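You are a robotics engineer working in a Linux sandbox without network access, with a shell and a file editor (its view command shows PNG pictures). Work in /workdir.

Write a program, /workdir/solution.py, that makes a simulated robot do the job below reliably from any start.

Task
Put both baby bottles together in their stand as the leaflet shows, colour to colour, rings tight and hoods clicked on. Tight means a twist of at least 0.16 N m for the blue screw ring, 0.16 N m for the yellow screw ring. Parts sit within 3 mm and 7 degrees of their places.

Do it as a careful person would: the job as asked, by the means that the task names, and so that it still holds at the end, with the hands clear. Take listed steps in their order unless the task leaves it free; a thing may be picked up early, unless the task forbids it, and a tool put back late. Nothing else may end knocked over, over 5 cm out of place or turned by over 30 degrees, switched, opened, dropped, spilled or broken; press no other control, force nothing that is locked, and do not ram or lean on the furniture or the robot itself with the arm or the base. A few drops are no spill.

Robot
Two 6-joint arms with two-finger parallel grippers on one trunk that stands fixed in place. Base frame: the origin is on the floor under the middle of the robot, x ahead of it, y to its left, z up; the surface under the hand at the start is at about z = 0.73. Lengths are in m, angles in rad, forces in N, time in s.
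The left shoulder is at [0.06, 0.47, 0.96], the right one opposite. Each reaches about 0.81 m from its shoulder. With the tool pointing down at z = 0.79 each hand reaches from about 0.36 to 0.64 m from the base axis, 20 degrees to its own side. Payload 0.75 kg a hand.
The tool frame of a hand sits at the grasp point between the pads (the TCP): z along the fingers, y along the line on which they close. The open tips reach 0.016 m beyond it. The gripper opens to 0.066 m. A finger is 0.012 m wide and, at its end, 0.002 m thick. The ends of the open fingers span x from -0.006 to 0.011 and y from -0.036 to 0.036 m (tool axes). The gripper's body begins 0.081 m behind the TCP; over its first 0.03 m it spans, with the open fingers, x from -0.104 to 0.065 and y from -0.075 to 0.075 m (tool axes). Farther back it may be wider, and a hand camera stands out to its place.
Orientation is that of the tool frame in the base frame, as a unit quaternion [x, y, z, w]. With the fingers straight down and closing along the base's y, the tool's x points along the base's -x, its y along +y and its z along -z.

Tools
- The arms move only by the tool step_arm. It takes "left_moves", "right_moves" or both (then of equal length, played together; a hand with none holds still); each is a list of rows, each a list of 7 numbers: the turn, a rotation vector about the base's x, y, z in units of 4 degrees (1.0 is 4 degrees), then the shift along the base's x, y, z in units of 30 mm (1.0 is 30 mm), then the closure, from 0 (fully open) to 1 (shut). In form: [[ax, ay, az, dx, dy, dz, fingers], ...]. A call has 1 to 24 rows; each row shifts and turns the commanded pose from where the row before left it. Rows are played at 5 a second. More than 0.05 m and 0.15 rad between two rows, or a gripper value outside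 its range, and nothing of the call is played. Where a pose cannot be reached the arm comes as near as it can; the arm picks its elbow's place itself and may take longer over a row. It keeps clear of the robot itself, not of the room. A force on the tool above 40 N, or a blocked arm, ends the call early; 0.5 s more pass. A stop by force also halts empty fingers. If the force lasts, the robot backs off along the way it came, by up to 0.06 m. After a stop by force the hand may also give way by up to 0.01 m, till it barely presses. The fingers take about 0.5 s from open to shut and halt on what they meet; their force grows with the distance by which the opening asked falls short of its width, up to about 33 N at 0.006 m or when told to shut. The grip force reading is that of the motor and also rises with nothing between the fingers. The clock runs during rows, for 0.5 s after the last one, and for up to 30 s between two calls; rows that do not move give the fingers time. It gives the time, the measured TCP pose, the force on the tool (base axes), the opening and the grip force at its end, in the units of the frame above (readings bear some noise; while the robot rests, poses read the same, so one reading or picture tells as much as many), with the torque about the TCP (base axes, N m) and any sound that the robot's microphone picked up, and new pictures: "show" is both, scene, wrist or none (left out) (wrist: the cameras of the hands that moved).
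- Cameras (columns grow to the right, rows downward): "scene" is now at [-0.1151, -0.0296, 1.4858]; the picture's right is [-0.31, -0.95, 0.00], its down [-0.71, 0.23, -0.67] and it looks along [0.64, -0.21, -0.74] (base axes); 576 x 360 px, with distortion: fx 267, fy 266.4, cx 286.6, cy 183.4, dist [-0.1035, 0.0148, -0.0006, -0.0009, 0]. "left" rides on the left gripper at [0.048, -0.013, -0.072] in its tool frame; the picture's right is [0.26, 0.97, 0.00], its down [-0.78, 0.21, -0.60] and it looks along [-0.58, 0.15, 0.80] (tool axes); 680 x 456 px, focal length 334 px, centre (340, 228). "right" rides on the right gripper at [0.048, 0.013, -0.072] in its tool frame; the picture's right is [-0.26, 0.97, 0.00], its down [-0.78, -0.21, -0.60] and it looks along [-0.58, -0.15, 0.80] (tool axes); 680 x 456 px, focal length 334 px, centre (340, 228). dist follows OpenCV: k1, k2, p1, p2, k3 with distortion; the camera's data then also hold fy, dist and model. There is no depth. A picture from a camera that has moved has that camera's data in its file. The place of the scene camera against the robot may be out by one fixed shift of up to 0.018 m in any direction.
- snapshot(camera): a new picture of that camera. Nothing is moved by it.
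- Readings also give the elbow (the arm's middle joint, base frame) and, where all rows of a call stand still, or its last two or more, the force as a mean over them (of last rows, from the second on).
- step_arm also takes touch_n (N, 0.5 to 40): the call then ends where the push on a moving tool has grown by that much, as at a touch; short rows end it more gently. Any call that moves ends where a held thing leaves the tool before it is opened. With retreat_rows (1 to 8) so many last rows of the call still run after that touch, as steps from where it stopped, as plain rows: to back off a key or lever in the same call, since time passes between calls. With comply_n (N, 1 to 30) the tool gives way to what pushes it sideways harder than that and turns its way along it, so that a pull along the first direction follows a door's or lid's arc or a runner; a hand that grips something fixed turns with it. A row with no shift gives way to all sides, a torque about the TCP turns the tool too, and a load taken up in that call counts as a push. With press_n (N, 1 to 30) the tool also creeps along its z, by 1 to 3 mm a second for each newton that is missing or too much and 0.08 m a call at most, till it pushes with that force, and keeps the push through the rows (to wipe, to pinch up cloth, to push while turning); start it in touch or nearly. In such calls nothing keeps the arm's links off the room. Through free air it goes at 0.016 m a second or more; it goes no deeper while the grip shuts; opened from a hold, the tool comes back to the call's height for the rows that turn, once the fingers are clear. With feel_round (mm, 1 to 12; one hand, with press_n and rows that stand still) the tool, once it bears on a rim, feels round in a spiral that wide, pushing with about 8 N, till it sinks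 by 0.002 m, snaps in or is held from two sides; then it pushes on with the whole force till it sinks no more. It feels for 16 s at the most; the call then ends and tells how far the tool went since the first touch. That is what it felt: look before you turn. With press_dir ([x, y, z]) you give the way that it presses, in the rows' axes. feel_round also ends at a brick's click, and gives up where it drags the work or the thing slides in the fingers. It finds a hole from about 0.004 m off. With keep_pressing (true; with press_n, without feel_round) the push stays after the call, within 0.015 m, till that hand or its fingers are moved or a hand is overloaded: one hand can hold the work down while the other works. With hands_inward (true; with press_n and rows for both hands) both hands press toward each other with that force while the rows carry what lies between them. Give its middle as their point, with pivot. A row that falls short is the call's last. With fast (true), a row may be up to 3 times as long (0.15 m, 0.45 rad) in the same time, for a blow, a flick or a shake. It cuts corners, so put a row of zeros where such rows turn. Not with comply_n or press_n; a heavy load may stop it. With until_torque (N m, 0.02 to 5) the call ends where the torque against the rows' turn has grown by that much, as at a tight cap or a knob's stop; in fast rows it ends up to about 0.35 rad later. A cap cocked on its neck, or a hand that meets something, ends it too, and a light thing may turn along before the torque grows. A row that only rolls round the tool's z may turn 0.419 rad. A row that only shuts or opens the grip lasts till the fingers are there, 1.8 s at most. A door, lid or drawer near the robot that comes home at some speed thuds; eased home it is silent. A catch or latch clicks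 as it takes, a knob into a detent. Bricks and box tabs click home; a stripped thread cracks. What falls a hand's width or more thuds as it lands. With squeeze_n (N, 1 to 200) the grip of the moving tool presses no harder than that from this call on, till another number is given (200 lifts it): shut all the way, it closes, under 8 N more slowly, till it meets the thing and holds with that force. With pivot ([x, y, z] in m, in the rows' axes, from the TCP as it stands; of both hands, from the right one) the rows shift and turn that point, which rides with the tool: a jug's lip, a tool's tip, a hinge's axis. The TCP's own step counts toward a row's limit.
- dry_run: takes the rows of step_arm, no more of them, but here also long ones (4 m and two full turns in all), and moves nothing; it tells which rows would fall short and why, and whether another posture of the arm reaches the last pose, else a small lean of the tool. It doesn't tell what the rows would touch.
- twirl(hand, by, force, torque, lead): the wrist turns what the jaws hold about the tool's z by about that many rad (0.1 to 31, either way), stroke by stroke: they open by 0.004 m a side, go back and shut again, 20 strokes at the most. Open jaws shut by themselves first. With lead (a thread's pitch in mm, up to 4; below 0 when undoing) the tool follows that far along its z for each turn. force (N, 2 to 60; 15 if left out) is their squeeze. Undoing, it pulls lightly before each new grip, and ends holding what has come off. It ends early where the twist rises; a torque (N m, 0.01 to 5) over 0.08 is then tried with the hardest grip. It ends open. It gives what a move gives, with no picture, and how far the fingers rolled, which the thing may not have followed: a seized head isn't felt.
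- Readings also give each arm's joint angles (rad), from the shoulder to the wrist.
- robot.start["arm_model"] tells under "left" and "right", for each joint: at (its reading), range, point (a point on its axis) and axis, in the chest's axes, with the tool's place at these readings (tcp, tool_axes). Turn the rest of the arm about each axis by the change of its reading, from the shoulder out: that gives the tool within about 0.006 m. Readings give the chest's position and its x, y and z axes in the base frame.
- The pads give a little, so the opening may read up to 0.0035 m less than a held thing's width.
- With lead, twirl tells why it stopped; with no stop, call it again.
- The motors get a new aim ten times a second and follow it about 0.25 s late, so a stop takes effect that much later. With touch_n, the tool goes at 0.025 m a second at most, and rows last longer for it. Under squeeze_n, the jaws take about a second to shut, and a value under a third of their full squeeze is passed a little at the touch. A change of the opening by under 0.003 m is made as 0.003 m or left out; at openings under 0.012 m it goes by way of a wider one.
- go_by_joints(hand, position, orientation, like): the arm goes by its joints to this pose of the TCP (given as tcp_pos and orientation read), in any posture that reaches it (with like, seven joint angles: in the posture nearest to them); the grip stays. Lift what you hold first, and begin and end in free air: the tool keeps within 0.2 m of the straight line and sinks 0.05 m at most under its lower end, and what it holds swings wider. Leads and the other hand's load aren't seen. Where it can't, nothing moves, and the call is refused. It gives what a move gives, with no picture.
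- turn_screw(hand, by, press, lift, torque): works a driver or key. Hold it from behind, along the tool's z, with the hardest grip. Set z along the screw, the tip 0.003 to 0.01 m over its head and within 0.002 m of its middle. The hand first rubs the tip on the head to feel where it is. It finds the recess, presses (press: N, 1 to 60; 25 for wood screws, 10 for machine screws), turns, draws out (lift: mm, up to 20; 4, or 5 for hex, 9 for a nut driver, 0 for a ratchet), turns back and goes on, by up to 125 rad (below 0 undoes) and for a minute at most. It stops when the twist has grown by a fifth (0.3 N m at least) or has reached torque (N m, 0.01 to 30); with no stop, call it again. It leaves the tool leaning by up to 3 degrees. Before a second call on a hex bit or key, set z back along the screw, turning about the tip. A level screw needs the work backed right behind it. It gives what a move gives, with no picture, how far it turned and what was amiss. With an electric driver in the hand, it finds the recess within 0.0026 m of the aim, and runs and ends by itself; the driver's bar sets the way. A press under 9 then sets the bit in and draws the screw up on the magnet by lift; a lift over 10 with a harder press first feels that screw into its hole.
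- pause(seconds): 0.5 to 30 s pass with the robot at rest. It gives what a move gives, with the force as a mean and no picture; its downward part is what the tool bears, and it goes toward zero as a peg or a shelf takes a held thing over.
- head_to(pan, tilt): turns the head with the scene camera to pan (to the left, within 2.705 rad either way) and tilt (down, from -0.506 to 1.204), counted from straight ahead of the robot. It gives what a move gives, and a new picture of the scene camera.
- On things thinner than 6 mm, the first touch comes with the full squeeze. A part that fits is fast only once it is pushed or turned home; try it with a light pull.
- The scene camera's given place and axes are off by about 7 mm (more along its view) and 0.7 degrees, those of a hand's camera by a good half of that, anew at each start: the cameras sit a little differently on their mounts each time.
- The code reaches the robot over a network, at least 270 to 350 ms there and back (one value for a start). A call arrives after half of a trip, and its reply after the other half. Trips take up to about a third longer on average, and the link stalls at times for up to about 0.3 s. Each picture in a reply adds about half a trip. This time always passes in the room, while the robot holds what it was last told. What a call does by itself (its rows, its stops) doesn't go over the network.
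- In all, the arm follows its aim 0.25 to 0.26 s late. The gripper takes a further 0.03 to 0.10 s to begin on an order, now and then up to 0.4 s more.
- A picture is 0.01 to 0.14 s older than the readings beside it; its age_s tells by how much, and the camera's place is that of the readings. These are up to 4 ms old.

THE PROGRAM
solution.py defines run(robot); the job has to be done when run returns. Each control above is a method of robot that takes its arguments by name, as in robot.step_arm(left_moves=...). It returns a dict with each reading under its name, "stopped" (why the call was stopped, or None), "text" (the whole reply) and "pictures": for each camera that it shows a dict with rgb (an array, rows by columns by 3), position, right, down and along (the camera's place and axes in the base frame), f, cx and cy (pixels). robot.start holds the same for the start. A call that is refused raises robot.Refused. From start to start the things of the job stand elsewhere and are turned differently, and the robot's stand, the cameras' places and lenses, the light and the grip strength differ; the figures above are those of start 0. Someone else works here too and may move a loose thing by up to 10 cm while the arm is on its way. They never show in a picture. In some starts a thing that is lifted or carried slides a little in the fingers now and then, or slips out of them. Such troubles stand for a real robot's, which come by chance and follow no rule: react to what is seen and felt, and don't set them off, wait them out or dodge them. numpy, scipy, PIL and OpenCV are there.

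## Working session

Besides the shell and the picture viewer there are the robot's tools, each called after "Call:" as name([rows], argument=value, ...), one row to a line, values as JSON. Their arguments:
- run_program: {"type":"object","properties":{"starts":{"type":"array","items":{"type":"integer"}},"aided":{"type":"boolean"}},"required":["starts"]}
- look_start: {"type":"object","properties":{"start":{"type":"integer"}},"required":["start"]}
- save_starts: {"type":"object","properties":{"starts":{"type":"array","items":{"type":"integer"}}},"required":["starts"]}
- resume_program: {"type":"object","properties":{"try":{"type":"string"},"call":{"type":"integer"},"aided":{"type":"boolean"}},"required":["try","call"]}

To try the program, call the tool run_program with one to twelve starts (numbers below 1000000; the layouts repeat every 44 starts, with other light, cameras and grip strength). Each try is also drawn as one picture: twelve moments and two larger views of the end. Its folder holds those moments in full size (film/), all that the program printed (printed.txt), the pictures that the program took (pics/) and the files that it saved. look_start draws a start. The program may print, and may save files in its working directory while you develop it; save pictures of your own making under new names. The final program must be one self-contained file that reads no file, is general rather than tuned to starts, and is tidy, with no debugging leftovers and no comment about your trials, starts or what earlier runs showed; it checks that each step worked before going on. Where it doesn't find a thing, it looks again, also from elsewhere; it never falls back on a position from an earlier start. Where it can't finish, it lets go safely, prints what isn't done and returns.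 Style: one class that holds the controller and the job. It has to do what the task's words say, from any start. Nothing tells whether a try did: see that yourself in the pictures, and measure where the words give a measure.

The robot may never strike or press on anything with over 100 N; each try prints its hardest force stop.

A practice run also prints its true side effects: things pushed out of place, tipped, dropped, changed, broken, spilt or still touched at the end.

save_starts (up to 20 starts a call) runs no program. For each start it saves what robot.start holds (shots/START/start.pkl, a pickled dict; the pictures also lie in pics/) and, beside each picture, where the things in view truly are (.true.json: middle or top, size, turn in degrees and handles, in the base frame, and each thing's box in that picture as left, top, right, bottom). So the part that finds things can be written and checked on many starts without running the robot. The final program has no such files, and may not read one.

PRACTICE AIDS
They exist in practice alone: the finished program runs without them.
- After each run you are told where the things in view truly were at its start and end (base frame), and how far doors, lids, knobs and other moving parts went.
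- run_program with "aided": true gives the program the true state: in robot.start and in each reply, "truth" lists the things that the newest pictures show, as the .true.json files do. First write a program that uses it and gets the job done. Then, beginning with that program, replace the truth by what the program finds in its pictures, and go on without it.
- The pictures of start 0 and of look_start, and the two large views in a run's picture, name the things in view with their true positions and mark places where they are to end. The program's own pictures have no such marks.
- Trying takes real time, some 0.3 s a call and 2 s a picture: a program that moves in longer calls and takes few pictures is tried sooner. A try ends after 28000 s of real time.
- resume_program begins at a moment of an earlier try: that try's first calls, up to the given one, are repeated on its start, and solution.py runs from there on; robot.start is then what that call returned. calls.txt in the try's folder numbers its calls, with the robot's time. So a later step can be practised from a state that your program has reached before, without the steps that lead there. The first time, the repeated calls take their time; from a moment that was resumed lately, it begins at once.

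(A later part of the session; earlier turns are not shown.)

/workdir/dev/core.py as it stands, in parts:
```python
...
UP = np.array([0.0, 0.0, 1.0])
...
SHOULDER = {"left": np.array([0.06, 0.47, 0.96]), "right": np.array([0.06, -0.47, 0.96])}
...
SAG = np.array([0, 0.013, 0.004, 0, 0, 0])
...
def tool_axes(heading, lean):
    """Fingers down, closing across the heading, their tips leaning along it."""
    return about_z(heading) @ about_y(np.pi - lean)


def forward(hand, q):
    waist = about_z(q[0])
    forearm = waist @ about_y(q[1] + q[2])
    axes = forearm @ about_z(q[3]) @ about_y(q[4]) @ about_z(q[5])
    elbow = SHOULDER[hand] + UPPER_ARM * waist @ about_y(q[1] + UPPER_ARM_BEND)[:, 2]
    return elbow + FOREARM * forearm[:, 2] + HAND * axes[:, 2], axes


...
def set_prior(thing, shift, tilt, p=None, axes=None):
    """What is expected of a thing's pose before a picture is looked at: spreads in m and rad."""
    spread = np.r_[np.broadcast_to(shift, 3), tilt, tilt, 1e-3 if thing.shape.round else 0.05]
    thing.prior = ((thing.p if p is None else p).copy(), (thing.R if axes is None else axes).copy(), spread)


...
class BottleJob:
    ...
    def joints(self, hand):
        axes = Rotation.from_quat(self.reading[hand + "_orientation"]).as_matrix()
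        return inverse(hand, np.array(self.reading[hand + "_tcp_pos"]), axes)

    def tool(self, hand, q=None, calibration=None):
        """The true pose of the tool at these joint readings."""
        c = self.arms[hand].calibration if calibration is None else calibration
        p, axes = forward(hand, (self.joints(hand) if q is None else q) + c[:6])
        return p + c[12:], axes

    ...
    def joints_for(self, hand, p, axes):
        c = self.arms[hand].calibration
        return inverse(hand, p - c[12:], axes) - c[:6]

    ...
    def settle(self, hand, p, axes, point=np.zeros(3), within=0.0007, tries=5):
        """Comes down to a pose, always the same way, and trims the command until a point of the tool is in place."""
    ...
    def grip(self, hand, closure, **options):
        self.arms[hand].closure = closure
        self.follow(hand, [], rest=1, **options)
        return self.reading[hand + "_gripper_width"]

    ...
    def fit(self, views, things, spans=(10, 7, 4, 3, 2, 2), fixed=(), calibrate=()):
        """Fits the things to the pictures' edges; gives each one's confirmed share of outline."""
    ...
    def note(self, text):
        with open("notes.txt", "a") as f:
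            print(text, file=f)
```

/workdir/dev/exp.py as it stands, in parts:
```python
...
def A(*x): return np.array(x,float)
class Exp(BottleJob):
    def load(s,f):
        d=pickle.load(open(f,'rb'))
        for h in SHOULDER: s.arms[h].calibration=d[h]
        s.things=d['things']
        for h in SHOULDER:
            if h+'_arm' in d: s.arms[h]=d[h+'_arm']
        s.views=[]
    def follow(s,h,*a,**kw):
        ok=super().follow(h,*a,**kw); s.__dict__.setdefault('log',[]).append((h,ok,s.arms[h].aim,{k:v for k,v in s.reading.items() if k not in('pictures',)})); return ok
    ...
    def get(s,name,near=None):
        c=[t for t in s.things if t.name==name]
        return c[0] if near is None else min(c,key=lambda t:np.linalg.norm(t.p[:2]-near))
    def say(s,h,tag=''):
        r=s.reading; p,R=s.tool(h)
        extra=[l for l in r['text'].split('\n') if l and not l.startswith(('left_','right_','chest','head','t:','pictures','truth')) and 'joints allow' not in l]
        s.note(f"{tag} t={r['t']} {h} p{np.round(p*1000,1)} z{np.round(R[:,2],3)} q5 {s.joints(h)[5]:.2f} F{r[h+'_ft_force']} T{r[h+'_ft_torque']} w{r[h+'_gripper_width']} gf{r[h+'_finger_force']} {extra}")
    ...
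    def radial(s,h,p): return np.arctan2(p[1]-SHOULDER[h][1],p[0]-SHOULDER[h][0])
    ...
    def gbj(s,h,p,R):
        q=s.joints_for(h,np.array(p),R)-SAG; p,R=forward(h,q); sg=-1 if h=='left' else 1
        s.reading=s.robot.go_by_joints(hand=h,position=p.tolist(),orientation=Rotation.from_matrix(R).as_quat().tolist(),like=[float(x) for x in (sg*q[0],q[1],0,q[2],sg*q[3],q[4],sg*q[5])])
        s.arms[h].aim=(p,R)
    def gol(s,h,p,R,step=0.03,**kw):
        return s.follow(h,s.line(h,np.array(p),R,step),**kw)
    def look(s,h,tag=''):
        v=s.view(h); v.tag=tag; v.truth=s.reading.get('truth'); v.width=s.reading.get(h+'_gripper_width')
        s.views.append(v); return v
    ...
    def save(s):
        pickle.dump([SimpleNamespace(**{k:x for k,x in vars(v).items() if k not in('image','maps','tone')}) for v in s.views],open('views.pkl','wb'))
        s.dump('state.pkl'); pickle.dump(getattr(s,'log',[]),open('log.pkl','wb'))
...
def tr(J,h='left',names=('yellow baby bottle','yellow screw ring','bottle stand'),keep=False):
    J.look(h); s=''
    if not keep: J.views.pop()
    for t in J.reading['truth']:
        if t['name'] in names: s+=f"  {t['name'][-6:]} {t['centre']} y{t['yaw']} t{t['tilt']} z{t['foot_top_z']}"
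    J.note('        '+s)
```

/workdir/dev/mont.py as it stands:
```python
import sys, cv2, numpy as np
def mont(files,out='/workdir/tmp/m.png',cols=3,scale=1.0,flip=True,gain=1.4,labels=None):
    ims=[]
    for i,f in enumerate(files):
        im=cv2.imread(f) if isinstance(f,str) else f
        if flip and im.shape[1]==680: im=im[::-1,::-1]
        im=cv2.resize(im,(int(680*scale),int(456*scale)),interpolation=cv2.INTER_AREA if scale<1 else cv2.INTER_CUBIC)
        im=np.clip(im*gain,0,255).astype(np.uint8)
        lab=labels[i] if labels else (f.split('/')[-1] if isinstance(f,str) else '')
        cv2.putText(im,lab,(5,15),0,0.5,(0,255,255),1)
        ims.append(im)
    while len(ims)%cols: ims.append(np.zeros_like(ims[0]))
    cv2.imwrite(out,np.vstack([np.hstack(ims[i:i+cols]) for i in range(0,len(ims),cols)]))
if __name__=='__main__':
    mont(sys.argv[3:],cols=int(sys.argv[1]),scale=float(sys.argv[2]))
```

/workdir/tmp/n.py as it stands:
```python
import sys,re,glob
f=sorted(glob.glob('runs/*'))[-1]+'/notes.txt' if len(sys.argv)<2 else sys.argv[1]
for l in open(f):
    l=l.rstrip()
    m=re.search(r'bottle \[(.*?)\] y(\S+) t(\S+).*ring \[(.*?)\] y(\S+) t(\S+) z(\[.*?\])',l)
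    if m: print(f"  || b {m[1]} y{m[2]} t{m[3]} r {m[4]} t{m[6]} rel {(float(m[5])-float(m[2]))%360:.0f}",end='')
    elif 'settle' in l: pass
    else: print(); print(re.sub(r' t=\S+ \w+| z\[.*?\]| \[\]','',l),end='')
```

```bash
cd /workdir; python3 tmp/n.py | sed 's/ w0.05.. gf3...//; s/; the commanded pose is now the measured one//' | cut -c1-250
```

```text
press p[ 395.9 -123.2  873.2] q5 -1.03 F[0.8, 2.7, 18.5] T[0.18, -0.09, -0.14]
turn 0.08 p[ 392.5 -122.2  872.2] q5 1.02 F[-0.6, -2.0, 19.7] T[0.05, 0.0, 0.1]  || b 0.4, -0.123, 0.804 y-89.0 t1 r 0.4, -0.123, 0.865 t1 rel 68
miss [3.  2.3 4.4] [1.1 0.6 2.5]
press p[ 395.9 -123.9  869.6] q5 -1.04 F[0.4, 2.0, 13.8] T[0.22, 0.13, 0.0]
turn 0.08 p[ 392.8 -121.5  868.3] q5 1.03 F[0.6, -0.5, 12.9] T[0.39, -0.04, 0.11]  || b 0.4, -0.123, 0.804 y-90.0 t0 r 0.4, -0.123, 0.864 t0 rel 1
miss [-0.1  0.2  0.5] [-0.2 -0.1  0.3]
press p[ 396.4 -123.1  871.1] q5 -1.04 F[-0.3, 0.7, 13.8] T[0.21, -0.15, -0.21]
turn 0.08 p[ 394.3 -121.8  870.7] q5 1.03 F[0.9, -1.5, 13.7] T[0.41, -0.05, 0.13]  || b 0.401, -0.123, 0.804 y-92.0 t0 r 0.4, -0.123, 0.864 t0 rel 294
miss [1.1 0.2 0.4] [ 0.2 -0.8 -0.4]
press p[ 396.8 -122.4  871.2] q5 -1.03 F[0.3, 0.1, 15.0] T[0.23, 0.03, -0.04]
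turn 0.08 p[ 394.6 -122.   870.3] q5 1.02 F[-0.4, -2.2, 15.5] T[0.18, 0.02, 0.08]  || b 0.401, -0.123, 0.804 y-93.0 t0 r 0.401, -0.124, 0.863 t0 rel 226
miss [-1.3 -0.5 -0.2] [-1.4 -1.3 -0.6]
press p[ 397.7 -121.8  870.9] q5 -1.04 F[4.6, 2.8, 14.7] T[0.14, 0.14, -0.06]
turn 0.08 p[ 395.3 -122.7  870. ] q5 1.03 F[0.8, -1.8, 14.9] T[0.21, 0.0, 0.1]  || b 0.401, -0.124, 0.804 y-94.0 t1 r 0.4, -0.124, 0.863 t1 rel 158
miss [-0.2  0.8  0.5] [-0.3  0.5  0.4]
press p[ 396.3 -123.   869.6] q5 -1.04 F[-1.1, -0.4, 14.8] T[0.21, -0.11, -0.06]
turn 0.08 p[ 394.4 -122.4  868.5] q5 1.03 F[-1.0, -2.5, 16.5] T[0.1, 0.05, 0.12]  || b 0.4, -0.124, 0.804 y-95.0 t0 r 0.4, -0.124, 0.862 t0 rel 89
miss [-0.4 -0.2 -0.2] [-0.3 -0.5  0.1]
press p[ 396.8 -123.   869.3] q5 -1.04 F[3.3, 0.3, 15.6] T[0.07, 0.08, 0.05]
turn 0.08 p[ 395.3 -122.9  868.5] q5 1.02 F[-1.0, -1.9, 14.7] T[0.21, -0.02, 0.1]  || b 0.4, -0.124, 0.804 y-97.0 t0 r 0.4, -0.124, 0.861 t0 rel 22
miss [-0.  -0.2 -0.2] [-0.  -0.5 -0. ]
press p[ 396.7 -121.9  868.6] q5 -1.04 F[1.6, 1.8, 14.3] T[0.21, -0.03, -0.11]
turn 0.08 p[ 395.2 -122.3  867.6] q5 1.03 F[-0.8, -1.9, 15.6] T[0.26, 0.03, 0.1]  || b 0.4, -0.124, 0.804 y-98.0 t0 r 0.4, -0.124, 0.861 t0 rel 313
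miss [-0.7 -0.3  0.7] [-0.9 -0.7  0.4]
press p[ 396.4 -122.2  867.7] q5 -1.04 F[1.3, 1.3, 14.1] T[0.15, 0.09, -0.02]
turn 0.08 p[ 395.2 -122.8  866.9] q5 1.02 F[0.6, -1.8, 13.9] T[0.31, -0.05, 0.11]  || b 0.4, -0.125, 0.804 y-99.0 t0 r 0.4, -0.125, 0.86 t0 rel 246
miss [ 0.1 -0.5 -0.7] [-0.1 -0.6 -0.9]
press p[ 396.9 -121.6  868.7] q5 -1.04 F[2.2, 2.8, 19.4] T[-0.02, 0.18, -0.05]
turn 0.08 p[ 395.9 -123.3  868.1] q5 1.04 F[-0.6, -3.5, 17.0] T[0.06, 0.09, 0.09]  || b 0.4, -0.125, 0.804 y-100.0 t0 r 0.399, -0.125, 0.86 t0 rel 178
miss [-1.1  0.3  0.5] [-1.1 -0.1  0.3]
press p[ 397.2 -122.8  866.9] q5 -1.04 F[1.3, 1.4, 14.7] T[0.22, -0.04, -0.08]
turn 0.08 p[ 394.8 -123.3  866.3] q5 1.03 F[-1.7, -1.7, 15.8] T[0.2, 0.01, 0.21]  || b 0.4, -0.125, 0.804 y-145.0 t0 r 0.4, -0.125, 0.859 t0 rel 154
miss [-0.1 -1.2  0.3] [-0.2 -1.3  0. ]
press p[ 396.7 -122.6  866.7] q5 -1.05 F[1.7, 2.4, 13.5] T[0.27, -0.1, -0.1]
turn 0.08 p[ 395.8 -123.7  866.3] q5 1.04 F[-0.9, -1.8, 16.9] T[0.09, 0.15, 0.16]  || b 0.4, -0.125, 0.804 y162.0 t0 r 0.4, -0.125, 0.859 t0 rel 138
miss [-0.1  0.3 -0.2] [-0.2  0.  -0.4]
press p[ 397.8 -122.4  867.1] q5 -1.05 F[2.0, 1.9, 16.6] T[0.18, 0.09, -0.07]
turn 0.08 p[ 395.4 -123.8  865.9] q5 1.04 F[0.4, -0.9, 16.3] T[0.15, 0.07, 0.1]  || b 0.4, -0.125, 0.804 y159.0 t0 r 0.4, -0.125, 0.859 t0 rel 72
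miss [-0.5 -0.4 -0.2] [-0.5 -0.6 -0.4]
press p[ 397.1 -122.4  867. ] q5 -1.05 F[1.6, 1.3, 15.6] T[0.17, -0.01, -0.09]
turn 0.08 p[ 395.8 -123.1  865.6] q5 1.03 F[-0.1, -3.9, 15.9] T[0.25, 0.04, 0.19]  || b 0.4, -0.125, 0.804 y144.0 t0 r 0.4, -0.125, 0.858 t0 rel 19
miss [-1.3 -0.1  0.6] [-1.  -0.4  0.9]
press p[ 396.6 -123.2  865.4] q5 -1.04 F[-0.6, 0.4, 14.6] T[0.22, -0.09, -0.06]
turn 0.08 p[ 395.  -123.3  864.9] q5 1.03 F[0.1, -3.0, 15.9] T[0.15, -0.03, 0.15]  || b 0.4, -0.125, 0.804 y76.0 t0 r 0.4, -0.125, 0.858 t0 rel 18
miss [ 0.  -0.8  0.9] [ 0.4 -1.   0.6]
press p[ 395.9 -122.7  865.7] q5 -1.04 F[1.5, 1.8, 14.6] T[0.16, 0.02, -0.06]
turn 0.08 p[ 395.3 -123.3  865.1] q5 1.02 F[-2.5, -3.1, 14.3] T[0.24, -0.13, 0.23]  || b 0.399, -0.125, 0.804 y8.0 t0 r 0.399, -0.125, 0.858 t0 rel 17
miss [-0.1 -0.9 -1. ] [-0.8 -1.  -0.9]
press p[ 397.1 -122.3  867.1] q5 -1.05 F[3.3, 3.3, 16.4] T[0.05, 0.02, -0.08]
turn 0.08 p[ 396.3 -123.6  866.3] q5 1.03 F[-0.4, -3.4, 18.0] T[0.2, 0.11, 0.19]  || b 0.399, -0.125, 0.804 y-58.0 t0 r 0.399, -0.125, 0.858 t0 rel 14
miss [-1.2  0.1  0.2] [-0.8 -0.5  0.5]
press p[ 396.8 -122.7  865.7] q5 -1.05 F[3.2, 2.8, 13.6] T[0.21, -0.04, -0.06]
turn 0.08 p[ 394.9 -123.1  865. ] q5 1.04 F[-0.6, -3.8, 15.9] T[0.27, -0.06, 0.18]  || b 0.399, -0.125, 0.804 y-127.0 t0 r 0.399, -0.125, 0.858 t0 rel 13
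miss [-0.4 -0.7  0.5] [-0.4 -0.9  0.5]
press p[ 396.1 -122.6  865.6] q5 -1.04 F[0.0, 0.9, 13.5] T[0.2, -0.06, -0.14]
turn 0.08 p[ 395.4 -124.1  865. ] q5 1.03 F[0.9, -1.8, 14.9] T[0.14, 0.04, 0.18]  || b 0.399, -0.126, 0.804 y164.0 t0 r 0.399, -0.126, 0.858 t0 rel 13
miss [ 0.2 -0.1  0.6] [-0.2 -0.6  0. ]
press p[ 396.8 -122.8  866.1] q5 -1.04 F[1.2, 1.8, 14.4] T[0.12, 0.01, -0.07]
turn 0.08 p[ 395.5 -123.6  865.6] q5 1.03 F[-0.9, -3.0, 15.9] T[0.2, -0.1, 0.18]  || b 0.398, -0.125, 0.804 y94.0 t0 r 0.398, -0.125, 0.858 t0 rel 13
miss [-1.1  0.1  0.7] [-0.8 -0.2  0.7]
press p[ 396.8 -123.8  865.2] q5 -1.04 F[-1.7, -0.9, 13.8] T[0.18, -0.27, 0.0]
turn 0.08 p[ 394.7 -123.8  864.9] q5 1.02 F[0.3, -4.0, 15.3] T[0.22, -0.1, 0.19]  || b 0.398, -0.126, 0.804 y24.0 t0 r 0.399, -0.126, 0.858 t0 rel 14
miss [-1.1 -1.1 -1.9] [-1.3 -2.2 -1.9]
press p[ 397.4 -121.5  867.9] q5 -1.04 F[2.1, 2.8, 16.8] T[0.04, 0.2, 0.0]
turn 0.08 p[ 397.2 -122.5  868.3] q5 0.65 F[0.8, 0.3, 2.3] T[-0.26, 0.13, -0.07] ['stopped in row 17 (right hand): the torque grew by the amount asked']  || b 0.401, -0.124, 0.804 y-28.0 t0 r 0.4, -0.124, 0.859 t0 rel 12
```

```bash
cd /workdir; tail -1 runs/025_start13/calls.txt; cat > solution.py <<'EOF'
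import sys; sys.path.insert(0,'/workdir/dev')
from exp import *
def run(robot):
    J=Exp(robot); J.load('/workdir/runs/025_start13/state.pkl')
    try: go(J)
    finally: J.save()
def go(J):
    h='right'; p,R=J.tool(h)
    c=A(.3965,-.122,.868); hd=J.radial(h,c)
    J.gol(h,p+UP*.06,R); J.gol(h,c+UP*.06,tool_axes(hd,0))
    RL=tool_axes(-1.0,1.48); g=A(c[0],c[1],.82)
    J.gbj('left',g-RL[:,2]*.08+UP*.08,RL); J.settle('left',g-RL[:,2]*.06,RL); J.gol('left',g-RL[:,2]*.006,RL,.004); J.say('left','at')
    J.grip('left',1,squeeze_n=200); J.say('left','holds')
    J.settle(h,c,tool_axes(hd,0)); J.grip(h,1,squeeze_n=200)
    Q=lambda a: J.joints_for(h,c,tool_axes(hd+a,0))
    tr(J,h,keep=True); J.look('left')
    a=0
    for k in range(5): J.follow(h,[Q(a+.05),Q(a+.1)],press=2); a+=.1; J.say(h,f'undo {a:.2f}'); tr(J,h)
    for k in range(34):
        st=.1 if k<3 else .03
        a-=st; J.follow(h,[Q(a)],press=2); J.say(h,f'do {a:.2f}'); t=J.reading['text']; tr(J,h); J.note(f'   later {J.reading["right_ft_torque"][2]}')
        if 'crack' in t: break
EOF
```

```text
274 629.0 s step_arm
```

Call:
resume_program(try="025_start13", call=274, aided=true)

```text
start 13: the program ran to its end; ended at 767 s after 93 calls; force stops 0; side effects: yellow bottle is still touched; picture: runs/026_start13/film.png
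truly, at the start (base frame, m): blue baby bottle middle [0.5, 0.098, 0.796], turned 70.0 degrees; bottle teat middle [0.304, -0.075, 0.764], turned 80.0 degrees; yellow baby bottle middle [0.455, -0.256, 0.796], turned -105.0 degrees; bottle teat middle [0.495, -0.089, 0.764], turned -43.0 degrees; blue screw ring middle [0.308, -0.265, 0.75], turned 42.0 degrees; blue bottle hood middle [0.38, 0.167, 0.764], turned 90.0 degrees; yellow screw ring middle [0.274, -0.168, 0.75], turned 61.0 degrees; yellow bottle hood middle [0.386, -0.344, 0.764], turned -92.0 degrees; bottle stand middle [0.4, -0.065, 0.759], turned -90.0 degrees; green draining board middle [0.37, -0.065, 0.735], turned -90.0 degrees
truly, at the end (base frame, m): blue baby bottle middle [0.5, 0.097, 0.796], turned 70.0 degrees; bottle teat middle [0.368, -0.143, 0.88], turned 126.0 degrees; yellow baby bottle middle [0.369, -0.139, 0.805], turned -33.0 degrees; bottle teat middle [0.494, -0.09, 0.764], turned -43.0 degrees; blue screw ring middle [0.307, -0.266, 0.75], turned 42.0 degrees; blue bottle hood middle [0.38, 0.166, 0.764], turned 90.0 degrees; yellow screw ring middle [0.368, -0.143, 0.861], turned -19.0 degrees; yellow bottle hood middle [0.385, -0.345, 0.764], turned -92.0 degrees; bottle stand middle [0.375, -0.082, 0.759], turned -97.0 degrees; green draining board middle [0.369, -0.066, 0.735], turned -90.0 degrees; bottle leaflet middle [0.701, -0.047, 0.863], turned -100.0 degrees
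```

```bash
cd /workdir; python3 tmp/n.py | tr '\n' '#' | sed 's/#   later/ later/g' | tr '#' '\n' | sed -E 's/ p\[[^]]*\]//; s/F\[[^]]*\] T\[[^,]*,[^,]*,/Tz/; s/b 0.[^y]*y/b /; s/ r 0[^t]*t[0-9]*//' | cut -c1-200
```

```text
at q5 0.04 Tz 0.03] w0.0659 gf0.3
holds q5 0.04 Tz 0.04] w0.0522 gf32.9  || b -30.0 t1 rel 12
undo 0.10 q5 -0.06 Tz -0.99] w0.0529 gf31.7  || b -30.0 t1 rel 13
undo 0.20 q5 -0.16 Tz -1.02] w0.0529 gf31.3  || b -25.0 t1 rel 12
undo 0.30 q5 -0.26 Tz -1.22] w0.0533 gf32.3  || b -24.0 t1 rel 13
undo 0.40 q5 -0.36 Tz -1.08] w0.0536 gf32.6  || b -24.0 t1 rel 13
undo 0.50 q5 -0.48 Tz -0.74] w0.0529 gf30.7  || b -25.0 t1 rel 14
do 0.40 q5 -0.42 Tz 0.39] w0.0526 gf29.0  || b -25.0 t2 rel 13 later 0.3
do 0.30 q5 -0.32 Tz 0.46] w0.0515 gf26.7  || b -25.0 t2 rel 13 later 0.39
do 0.20 q5 -0.22 Tz 0.62] w0.0511 gf32.1  || b -28.0 t2 rel 13 later 0.61
do 0.17 q5 -0.20 Tz 0.74] w0.0511 gf32.0  || b -29.0 t2 rel 13 later 0.67
do 0.14 q5 -0.17 Tz 0.78] w0.0511 gf31.6  || b -30.0 t2 rel 13 later 0.73
do 0.11 q5 -0.13 Tz 0.19] w0.0508 gf30.5  || b -31.0 t2 rel 13 later 0.25
do 0.08 q5 -0.09 Tz 0.14] w0.0497 gf27.5  || b -31.0 t2 rel 13 later 0.12
do 0.05 q5 -0.06 Tz 0.14] w0.049 gf31.8  || b -31.0 t2 rel 13 later 0.17
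do 0.02 q5 -0.04 Tz 0.28] w0.0486 gf30.0  || b -31.0 t2 rel 13 later 0.24
do -0.01 q5 -0.01 Tz 0.25] w0.0479 gf28.1  || b -31.0 t2 rel 13 later 0.25
do -0.04 q5 0.02 Tz 0.35] w0.0475 gf26.6  || b -31.0 t2 rel 13 later 0.38
do -0.07 q5 0.05 Tz 0.51] w0.0472 gf31.8  || b -31.0 t2 rel 13 later 0.56
do -0.10 q5 0.09 Tz 0.11] w0.0403 gf10.2  || b -33.0 t4 rel 13 later -0.02
do -0.13 q5 0.12 Tz 0.06] w0.0 gf22.5  || b -33.0 t4 rel 13 later 0.1
do -0.16 q5 0.16 Tz 0.07] w0.0 gf22.9  || b -33.0 t4 rel 13 later 0.07
do -0.19 q5 0.19 Tz 0.08] w0.0 gf23.2  || b -33.0 t4 rel 13 later 0.06
do -0.22 q5 0.22 Tz 0.02] w0.0 gf23.7  || b -33.0 t4 rel 13 later 0.03
do -0.25 q5 0.25 Tz 0.09] w0.0 gf23.0  || b -33.0 t4 rel 13 later 0.13
do -0.28 q5 0.28 Tz 0.11] w0.0 gf23.7  || b -33.0 t4 rel 13 later 0.11
do -0.31 q5 0.32 Tz 0.01] w0.0 gf23.4  || b -33.0 t4 rel 13 later 0.07
do -0.34 q5 0.34 Tz 0.08] w0.0 gf23.3  || b -33.0 t4 rel 13 later 0.08
do -0.37 q5 0.37 Tz 0.09] w0.0 gf23.6  || b -33.0 t4 rel 13 later 0.11
do -0.40 q5 0.40 Tz 0.04] w0.0 gf23.0  || b -33.0 t4 rel 13 later 0.1
do -0.43 q5 0.43 Tz 0.15] w0.0 gf23.1  || b -33.0 t4 rel 13 later 0.13
do -0.46 q5 0.47 Tz 0.05] w0.0 gf23.0  || b -33.0 t4 rel 13 later 0.08
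do -0.49 q5 0.49 Tz 0.1] w0.0 gf23.7  || b -33.0 t4 rel 13 later 0.11
do -0.52 q5 0.53 Tz 0.08] w0.0 gf23.2  || b -33.0 t4 rel 13 later 0.06
do -0.55 q5 0.56 Tz 0.1] w0.0 gf22.8  || b -33.0 t4 rel 13 later 0.12
do -0.58 q5 0.59 Tz 0.05] w0.0 gf23.1  || b -33.0 t4 rel 13 later 0.11
do -0.61 q5 0.62 Tz 0.05] w0.0 gf23.1  || b -33.0 t4 rel 13 later 0.09
do -0.64 q5 0.65 Tz 0.03] w0.0 gf23.8  || b -33.0 t4 rel 13 later 0.05
do -0.67 q5 0.68 Tz 0.05] w0.0 gf23.1  || b -33.0 t4 rel 13 later 0.07
do -0.70 q5 0.70 Tz 0.11] w0.0 gf22.5  || b -33.0 t4 rel 13 later 0.12
do -0.73 q5 0.75 Tz 0.09] w0.0 gf23.0  || b -33.0 t4 rel 13 later 0.02
```

```bash
cd /workdir; head -16 runs/026_start13/notes.txt | cut -c1-220; ls runs/026_start13/film; ls runs/026_start13/pics/*png | head -5; python3 dev/mont.py 2 1.0 $(ls runs/026_start13/pics/*png | sed -n '1,4p')
```

```text
   settle 0 miss [-1.6 -3.6  2.3] 0.019
   settle 1 miss [ 0.2 -0.1 -0.6] 0.004
at t=646.4 left p[ 387.  -119.4  819.9] z[ 0.531 -0.843 -0.084] q5 0.04 F[-2.8, 5.9, 4.1] T[-0.13, 0.03, 0.03] w0.0659 gf0.3 []
holds t=648.2 left p[ 389.4 -119.2  819.8] z[ 0.533 -0.842 -0.088] q5 0.04 F[-2.9, 4.6, 3.1] T[-0.12, 0.07, 0.04] w0.0522 gf32.9 []
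   settle 0 miss [ -1.5  -3.8 -11.2] 0.025
   settle 1 miss [ 0.9 -1.1 -1.2] 0.002
   settle 2 miss [ 0.7 -0.5 -1. ] 0.002
   settle 3 miss [ 0.2  0.7 -1.4] 0.002
   settle 4 miss [-0.8  0.7  0.9] 0.002
          bottle [0.398, -0.128, 0.804] y-30.0 t1 z[0.748, 0.861]  w ring [0.397, -0.128, 0.859] y-18.0 t1 z[0.848, 0.87]   stand [0.398, -0.072, 0.759] y-91.0 t0 z[0.74, 0.778]
undo 0.10 t=672.9 right p[ 396.5 -122.2  866.5] z[-0.002  0.002 -1.   ] q5 -0.06 F[-1.9, 1.0, 5.3] T[0.12, -0.06, -0.99] w0.0529 gf31.7 []
          bottle [0.398, -0.127, 0.804] y-30.0 t1 z[0.748, 0.86]  w ring [0.398, -0.128, 0.859] y-17.0 t1 z[0.848, 0.87]   stand [0.398, -0.072, 0.759] y-91.0 t0 z[0.74, 0.778]
undo 0.20 t=675.5 right p[ 395.2 -120.8  866.3] z[-0.003  0.006 -1.   ] q5 -0.16 F[-1.2, 2.0, 4.5] T[-0.16, -0.03, -1.02] w0.0529 gf31.3 []
          bottle [0.397, -0.126, 0.804] y-25.0 t1 z[0.748, 0.86]  w ring [0.397, -0.126, 0.859] y-13.0 t1 z[0.848, 0.87]   stand [0.398, -0.071, 0.759] y-91.0 t0 z[0.74, 0.778]
undo 0.30 t=678.1 right p[ 395.4 -120.5  866.3] z[-0.004  0.01  -1.   ] q5 -0.26 F[-0.7, 2.7, 2.9] T[-0.05, 0.06, -1.22] w0.0533 gf32.3 []
          bottle [0.397, -0.127, 0.804] y-24.0 t1 z[0.748, 0.861]  w ring [0.397, -0.127, 0.859] y-11.0 t1 z[0.848, 0.87]   stand [0.398, -0.071, 0.759] y-91.0 t0 z[0.74, 0.778]
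00_184s.png
01_205s.png
02_252s.png
03_290s.png
04_326s.png
05_364s.png
06_427s.png
07_474s.png
08_533s.png
09_597s.png
10_699s.png
11_767s.png
runs/026_start13/pics/338_right.png
runs/026_start13/pics/339_left.png
runs/026_start13/pics/341_right.png
runs/026_start13/pics/343_right.png
runs/026_start13/pics/345_right.png
```

View /workdir/runs/026_start13/film.png

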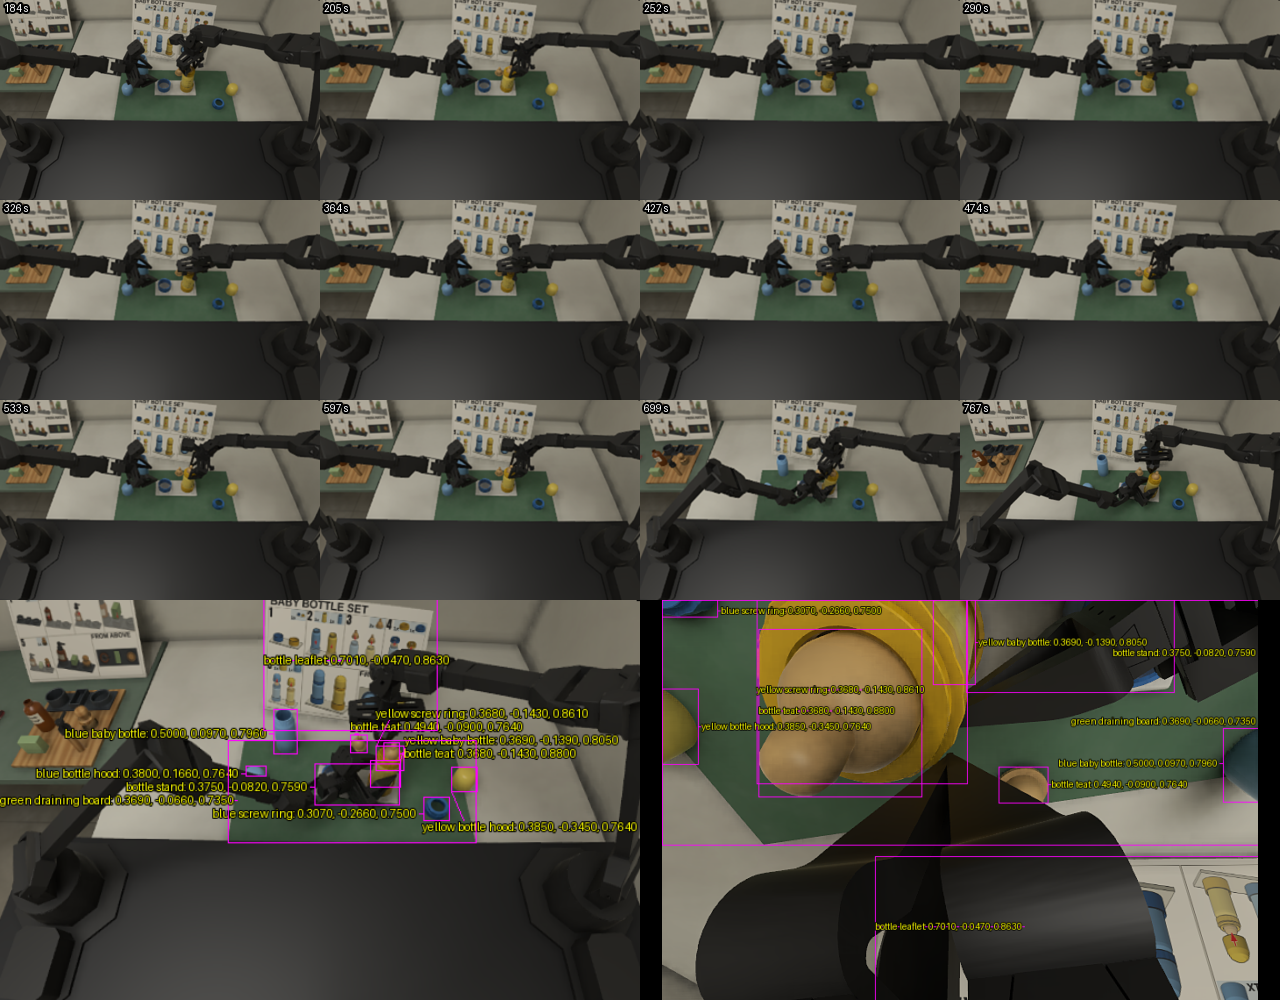

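```bash
cd /workdir; grep "^turn" runs/025_start13/notes.txt | sed -n '9,10p' | cut -c1-30; python3 - <<'EOF'
import pickle
L=pickle.load(open('/workdir/runs/025_start13/log.pkl','rb'))
print([(r['t'],h[0],r['right_gripper_width']) for h,ok,a,r in L if 365<r['t']<395])
EOF
awk '$2>365 && $2<395' runs/025_start13/calls.txt | tr '\n' ';'
```

```text
turn 0.08 t=363.8 right p[ 395
turn 0.08 t=383.3 right p[ 395
[(366.7, 'r', 0.0533), (368.0, 'r', 0.0659), (371.3, 'r', 0.0659), (372.3, 'r', 0.0659), (374.1, 'r', 0.0529), (375.6, 'r', 0.0529), (383.3, 'r', 0.0529), (384.3, 'l', 0.0529), (386.1, 'r', 0.0529), (387.4, 'r', 0.0659), (390.7, 'r', 0.0659), (391.8, 'r', 0.0659), (393.6, 'r', 0.0533)]
170 366.7 s step_arm;171 368.0 s step_arm;172 371.3 s step_arm;173 372.3 s step_arm;174 374.1 s step_arm;175 375.6 s step_arm;176 383.3 s step_arm;177 384.3 s step_arm;178 386.1 s step_arm;179 387.4 s step_arm;180 390.7 s step_arm;181 391.8 s step_arm;182 393.6 s step_arm;
```

```bash
cd /workdir; cat > solution.py <<'EOF'
import sys; sys.path.insert(0,'/workdir/dev')
from exp import *
def run(robot):
    J=Exp(robot); J.load('/workdir/runs/025_start13/state.pkl')
    for h in SHOULDER: J.arms[h].aim=forward(h,J.joints(h)-SAG)
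    try: go(J)
    finally: J.save()
def go(J):
    h='right'; p,R=J.tool(h)
    c=A(.3955,-.123,.869); hd=J.radial(h,c)
    J.gol(h,p+UP*.06,R); J.gol(h,c+UP*.06,tool_axes(hd,0))
    RL=tool_axes(-1.0,1.48); g=A(c[0],c[1],.82)
    J.gbj('left',g-RL[:,2]*.08+UP*.08,RL); J.settle('left',g-RL[:,2]*.06,RL); J.gol('left',g+RL[:,2]*.006,RL,.004); J.say('left','at')
    J.grip('left',1,squeeze_n=200); J.say('left','holds')
    r=J.get('yellow ring'); r.p=A(c[0],c[1],.8495); J.things=[r]
    Q=lambda a: J.joints_for(h,c,tool_axes(hd+a,0))
    def info():
        J.look('left'); J.views.pop(); T={t['name']:t for t in J.reading['truth']}
        if 'yellow screw ring' not in T: J.look(h); J.views.pop(); T={t['name']:t for t in J.reading['truth']}
        a,b=T['yellow screw ring'],T['yellow baby bottle']
        return f"rel {(a['yaw']-b['yaw'])%360:.0f} b {b['yaw']} z {a['centre'][2]}"
    for stroke in range(4):
        J.gol(h,c+UP*.03,tool_axes(hd+.5,0)); v=J.look(h); set_prior(r,[.006,.006,.001],.02); q=J.fit([v],[r],spans=(24,16,10,7,4,3,2)); c[:2]=r.p[:2]; J.note(f'fit {q} {r.p}')
        J.settle(h,c,tool_axes(hd+.5,0)); J.grip(h,1,squeeze_n=200); a=.5
        while a>-.5:
            st=.1 if abs(J.reading['right_ft_torque'][2])<.2 else .03
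            a-=st; J.follow(h,[Q(a)],press=2); t=J.reading['text']; T=J.reading['right_ft_torque'][2]; i=info()
            J.note(f'{a:.2f} T {T} {J.reading["right_ft_torque"][2]} w {J.reading["right_gripper_width"]} {i} '+' '.join(l for l in t.split('\n') if 'sound' in l or 'crack' in l))
            if 'crack' in t: return
        J.grip(h,0)
EOF
```

```text
(no output)
```

Call:
resume_program(try="025_start13", call=179, aided=true)

```text
start 13: the program ran to its end; ended at 682 s after 195 calls; force stops 1, the hardest at 42 N; side effects: yellow bottle is still touched; yellow ring is still touched; picture: runs/027_start13/film.png
truly, at the start (base frame, m): blue baby bottle middle [0.5, 0.098, 0.796], turned 70.0 degrees; bottle teat middle [0.304, -0.075, 0.764], turned 80.0 degrees; yellow baby bottle middle [0.455, -0.256, 0.796], turned -105.0 degrees; bottle teat middle [0.495, -0.089, 0.764], turned -43.0 degrees; blue screw ring middle [0.308, -0.265, 0.75], turned 42.0 degrees; blue bottle hood middle [0.38, 0.167, 0.764], turned 90.0 degrees; yellow screw ring middle [0.274, -0.168, 0.75], turned 61.0 degrees; yellow bottle hood middle [0.386, -0.344, 0.764], turned -92.0 degrees; bottle stand middle [0.4, -0.065, 0.759], turned -90.0 degrees; green draining board middle [0.37, -0.065, 0.735], turned -90.0 degrees
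truly, at the end (base frame, m): blue baby bottle middle [0.5, 0.098, 0.796], turned 70.0 degrees; bottle teat middle [0.415, -0.114, 0.88], turned 43.0 degrees; yellow baby bottle middle [0.416, -0.11, 0.805], turned -120.0 degrees; bottle teat middle [0.495, -0.089, 0.764], turned -43.0 degrees; blue screw ring middle [0.308, -0.265, 0.75], turned 42.0 degrees; blue bottle hood middle [0.38, 0.167, 0.764], turned 90.0 degrees; yellow screw ring middle [0.415, -0.113, 0.861], turned 4.0 degrees; yellow bottle hood middle [0.386, -0.344, 0.764], turned -92.0 degrees; bottle stand middle [0.416, -0.053, 0.759], turned -89.0 degrees; green draining board middle [0.37, -0.065, 0.735], turned -90.0 degrees; bottle leaflet middle [0.701, -0.047, 0.863], turned -100.0 degrees
```

```bash
cd /workdir; grep -v settle $(ls -d runs/* | tail -1)/notes.txt | cut -c1-150
```

```text
at t=409.4 left p[ 393.1 -130.1  818.9] z[ 0.528 -0.845 -0.086] q5 0.04 F[-3.2, 6.6, 4.4] T[-0.1, -0.05, -0.04] w0.0659 gf0.1 []
holds t=411.2 left p[ 394.8 -129.6  818.8] z[ 0.534 -0.841 -0.086] q5 0.05 F[-3.3, 6.0, 5.8] T[0.11, 0.14, -0.01] w0.049 gf32.8 []
fit [np.float64(0.5963855421686747)] [ 0.39071733 -0.12481999  0.85081095]
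0.40 T 0.13 0.11 w 0.0536 rel 173 b -109.0 z 0.86 
0.30 T 0.16 0.09 w 0.0536 rel 167 b -109.0 z 0.86 
0.20 T 0.12 0.12 w 0.0536 rel 161 b -109.0 z 0.86 
0.10 T 0.14 0.07 w 0.0536 rel 155 b -109.0 z 0.86 
0.00 T 0.12 0.08 w 0.0536 rel 149 b -109.0 z 0.86 
-0.10 T 0.16 0.12 w 0.0536 rel 144 b -109.0 z 0.86 
-0.20 T 0.15 0.14 w 0.0536 rel 138 b -109.0 z 0.86 
-0.30 T 0.17 0.17 w 0.0536 rel 132 b -109.0 z 0.86 
-0.40 T 0.53 0.44 w 0.0536 rel 128 b -109.0 z 0.859 
-0.43 T 0.51 0.48 w 0.0533 rel 128 b -109.0 z 0.859 
-0.46 T 0.63 0.61 w 0.0533 rel 128 b -109.0 z 0.859 
-0.49 T 0.84 0.7 w 0.0529 rel 129 b -110.0 z 0.86 
-0.52 T 0.89 0.84 w 0.0529 rel 128 b -110.0 z 0.859 
fit [np.float64(0.45569620253164556)] [ 0.39050974 -0.12729524  0.85061071]
0.40 T 0.55 0.47 w 0.0533 rel 128 b -110.0 z 0.86 
0.37 T 0.61 0.54 w 0.0533 rel 128 b -110.0 z 0.859 
0.34 T 0.54 0.52 w 0.0533 rel 128 b -110.0 z 0.859 
0.31 T 0.63 0.58 w 0.0533 rel 128 b -110.0 z 0.859 
0.28 T 0.64 0.67 w 0.0529 rel 128 b -110.0 z 0.859 
0.25 T 0.78 0.79 w 0.0529 rel 128 b -110.0 z 0.859 
0.22 T 0.92 0.89 w 0.0529 rel 128 b -110.0 z 0.859 
0.19 T 0.96 0.93 w 0.0533 rel 128 b -110.0 z 0.859 
0.16 T 1.05 0.81 w 0.0533 rel 128 b -111.0 z 0.859 
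0.13 T 0.82 0.74 w 0.0533 rel 129 b -113.0 z 0.859 
0.10 T 0.91 0.85 w 0.0533 rel 128 b -114.0 z 0.859 
0.07 T 0.91 0.86 w 0.0533 rel 128 b -115.0 z 0.859 
0.04 T 0.92 0.83 w 0.0533 rel 129 b -116.0 z 0.859 
0.01 T 0.91 0.46 w 0.0533 rel 129 b -116.0 z 0.859 
-0.02 T 0.57 0.45 w 0.0529 rel 129 b -116.0 z 0.859 
-0.05 T 0.57 0.53 w 0.0526 rel 128 b -115.0 z 0.859 
-0.08 T 0.6 0.53 w 0.0522 rel 128 b -115.0 z 0.859 
-0.11 T 0.79 0.79 w 0.0522 rel 128 b -115.0 z 0.859 
-0.14 T 0.8 0.75 w 0.0522 rel 128 b -115.0 z 0.859 
-0.17 T 0.79 0.74 w 0.0522 rel 128 b -115.0 z 0.859 
-0.20 T 0.62 0.65 w 0.0518 rel 128 b -115.0 z 0.859 
-0.23 T 0.64 0.56 w 0.0511 rel 128 b -115.0 z 0.859 
-0.26 T 0.3 0.22 w 0.0504 rel 128 b -115.0 z 0.859 
-0.29 T 0.31 0.34 w 0.05 rel 128 b -115.0 z 0.859 
-0.32 T 0.3 0.29 w 0.0493 rel 128 b -115.0 z 0.859 
-0.35 T 0.57 0.52 w 0.0493 rel 128 b -115.0 z 0.859 
-0.38 T 0.39 0.38 w 0.0486 rel 128 b -115.0 z 0.859 
-0.41 T 0.49 0.42 w 0.0482 rel 128 b -115.0 z 0.859 
-0.44 T -0.03 -0.05 w 0.0468 rel 129 b -115.0 z 0.86 
-0.54 T 0.04 0.03 w 0.0443 rel 129 b -115.0 z 0.86 
fit [np.float64(0.16167664670658682)] [ 0.39563321 -0.12477278  0.851784  ]
0.40 T 0.51 0.37 w 0.0518 rel 128 b -115.0 z 0.859 
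0.37 T 0.58 0.56 w 0.0515 rel 128 b -115.0 z 0.859 
0.34 T 0.56 0.51 w 0.0511 rel 128 b -115.0 z 0.859 
0.31 T 0.63 0.67 w 0.0511 rel 128 b -115.0 z 0.859 
0.28 T 0.82 0.58 w 0.0511 rel 128 b -115.0 z 0.859 
0.25 T 0.63 0.58 w 0.0508 rel 128 b -115.0 z 0.859 
0.22 T 0.11 0.07 w 0.0497 rel 129 b -115.0 z 0.859 
0.12 T 0.31 0.32 w 0.0475 rel 129 b -115.0 z 0.859 
0.09 T 0.49 0.14 w 0.0468 rel 129 b -115.0 z 0.859 
-0.01 T 0.97 0.89 w 0.0468 rel 129 b -118.0 z 0.86 
-0.04 T 1.05 1.01 w 0.0468 rel 129 b -119.0 z 0.86 
-0.07 T 1.11 1.1 w 0.0468 rel 128 b -120.0 z 0.86 
-0.10 T 0.79 0.74 w 0.0464 rel 128 b -122.0 z 0.86 
-0.13 T 0.55 0.53 w 0.045 rel 129 b -122.0 z 0.86 
-0.16 T 0.59 0.48 w 0.0443 rel 129 b -122.0 z 0.86 
-0.19 T 0.59 0.58 w 0.0432 rel 128 b -121.0 z 0.86 
-0.22 T 0.72 0.57 w 0.0425 rel 128 b -121.0 z 0.86 
-0.25 T 0.65 0.7 w 0.0418 rel 128 b -121.0 z 0.86 
-0.28 T 0.82 0.74 w 0.041 rel 129 b -122.0 z 0.86 
-0.31 T 0.2 0.2 w 0.0382 rel 128 b -121.0 z 0.86 
-0.34 T 0.3 0.23 w 0.0371 rel 128 b -121.0 z 0.86 
-0.37 T 0.26 0.26 w 0.0356 rel 128 b -121.0 z 0.86 
-0.40 T 0.35 0.28 w 0.0349 rel 128 b -121.0 z 0.86 
-0.43 T 0.32 0.31 w 0.0338 rel 128 b -121.0 z 0.86 
-0.46 T 0.4 0.02 w 0.0 rel 132 b -121.0 z 0.86 
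-0.56 T 0.13 0.06 w 0.0 rel 132 b -121.0 z 0.86 
fit [np.float64(0.12903225806451613)] [ 0.39169121 -0.1215374   0.85207285]
0.40 T 0.13 0.02 w 0.0 rel 109 b -120.0 z 0.859 
0.30 T 0.14 0.11 w 0.0 rel 104 b -120.0 z 0.859 
0.20 T 0.12 0.07 w 0.0 rel 101 b -120.0 z 0.859 
0.10 T 0.14 0.09 w 0.0 rel 98 b -120.0 z 0.859 
0.00 T 0.16 0.05 w 0.0 rel 97 b -120.0 z 0.859 
-0.10 T 0.17 0.09 w 0.0 rel 94 b -120.0 z 0.859 
-0.20 T 0.13 0.07 w 0.0 rel 92 b -120.0 z 0.859 
-0.30 T 0.14 0.07 w 0.0 rel 90 b -120.0 z 0.859 
-0.40 T 0.14 0.05 w 0.0 rel 90 b -120.0 z 0.859 
-0.50 T 0.06 0.07 w 0.0 rel 88 b -120.0 z 0.859 
```

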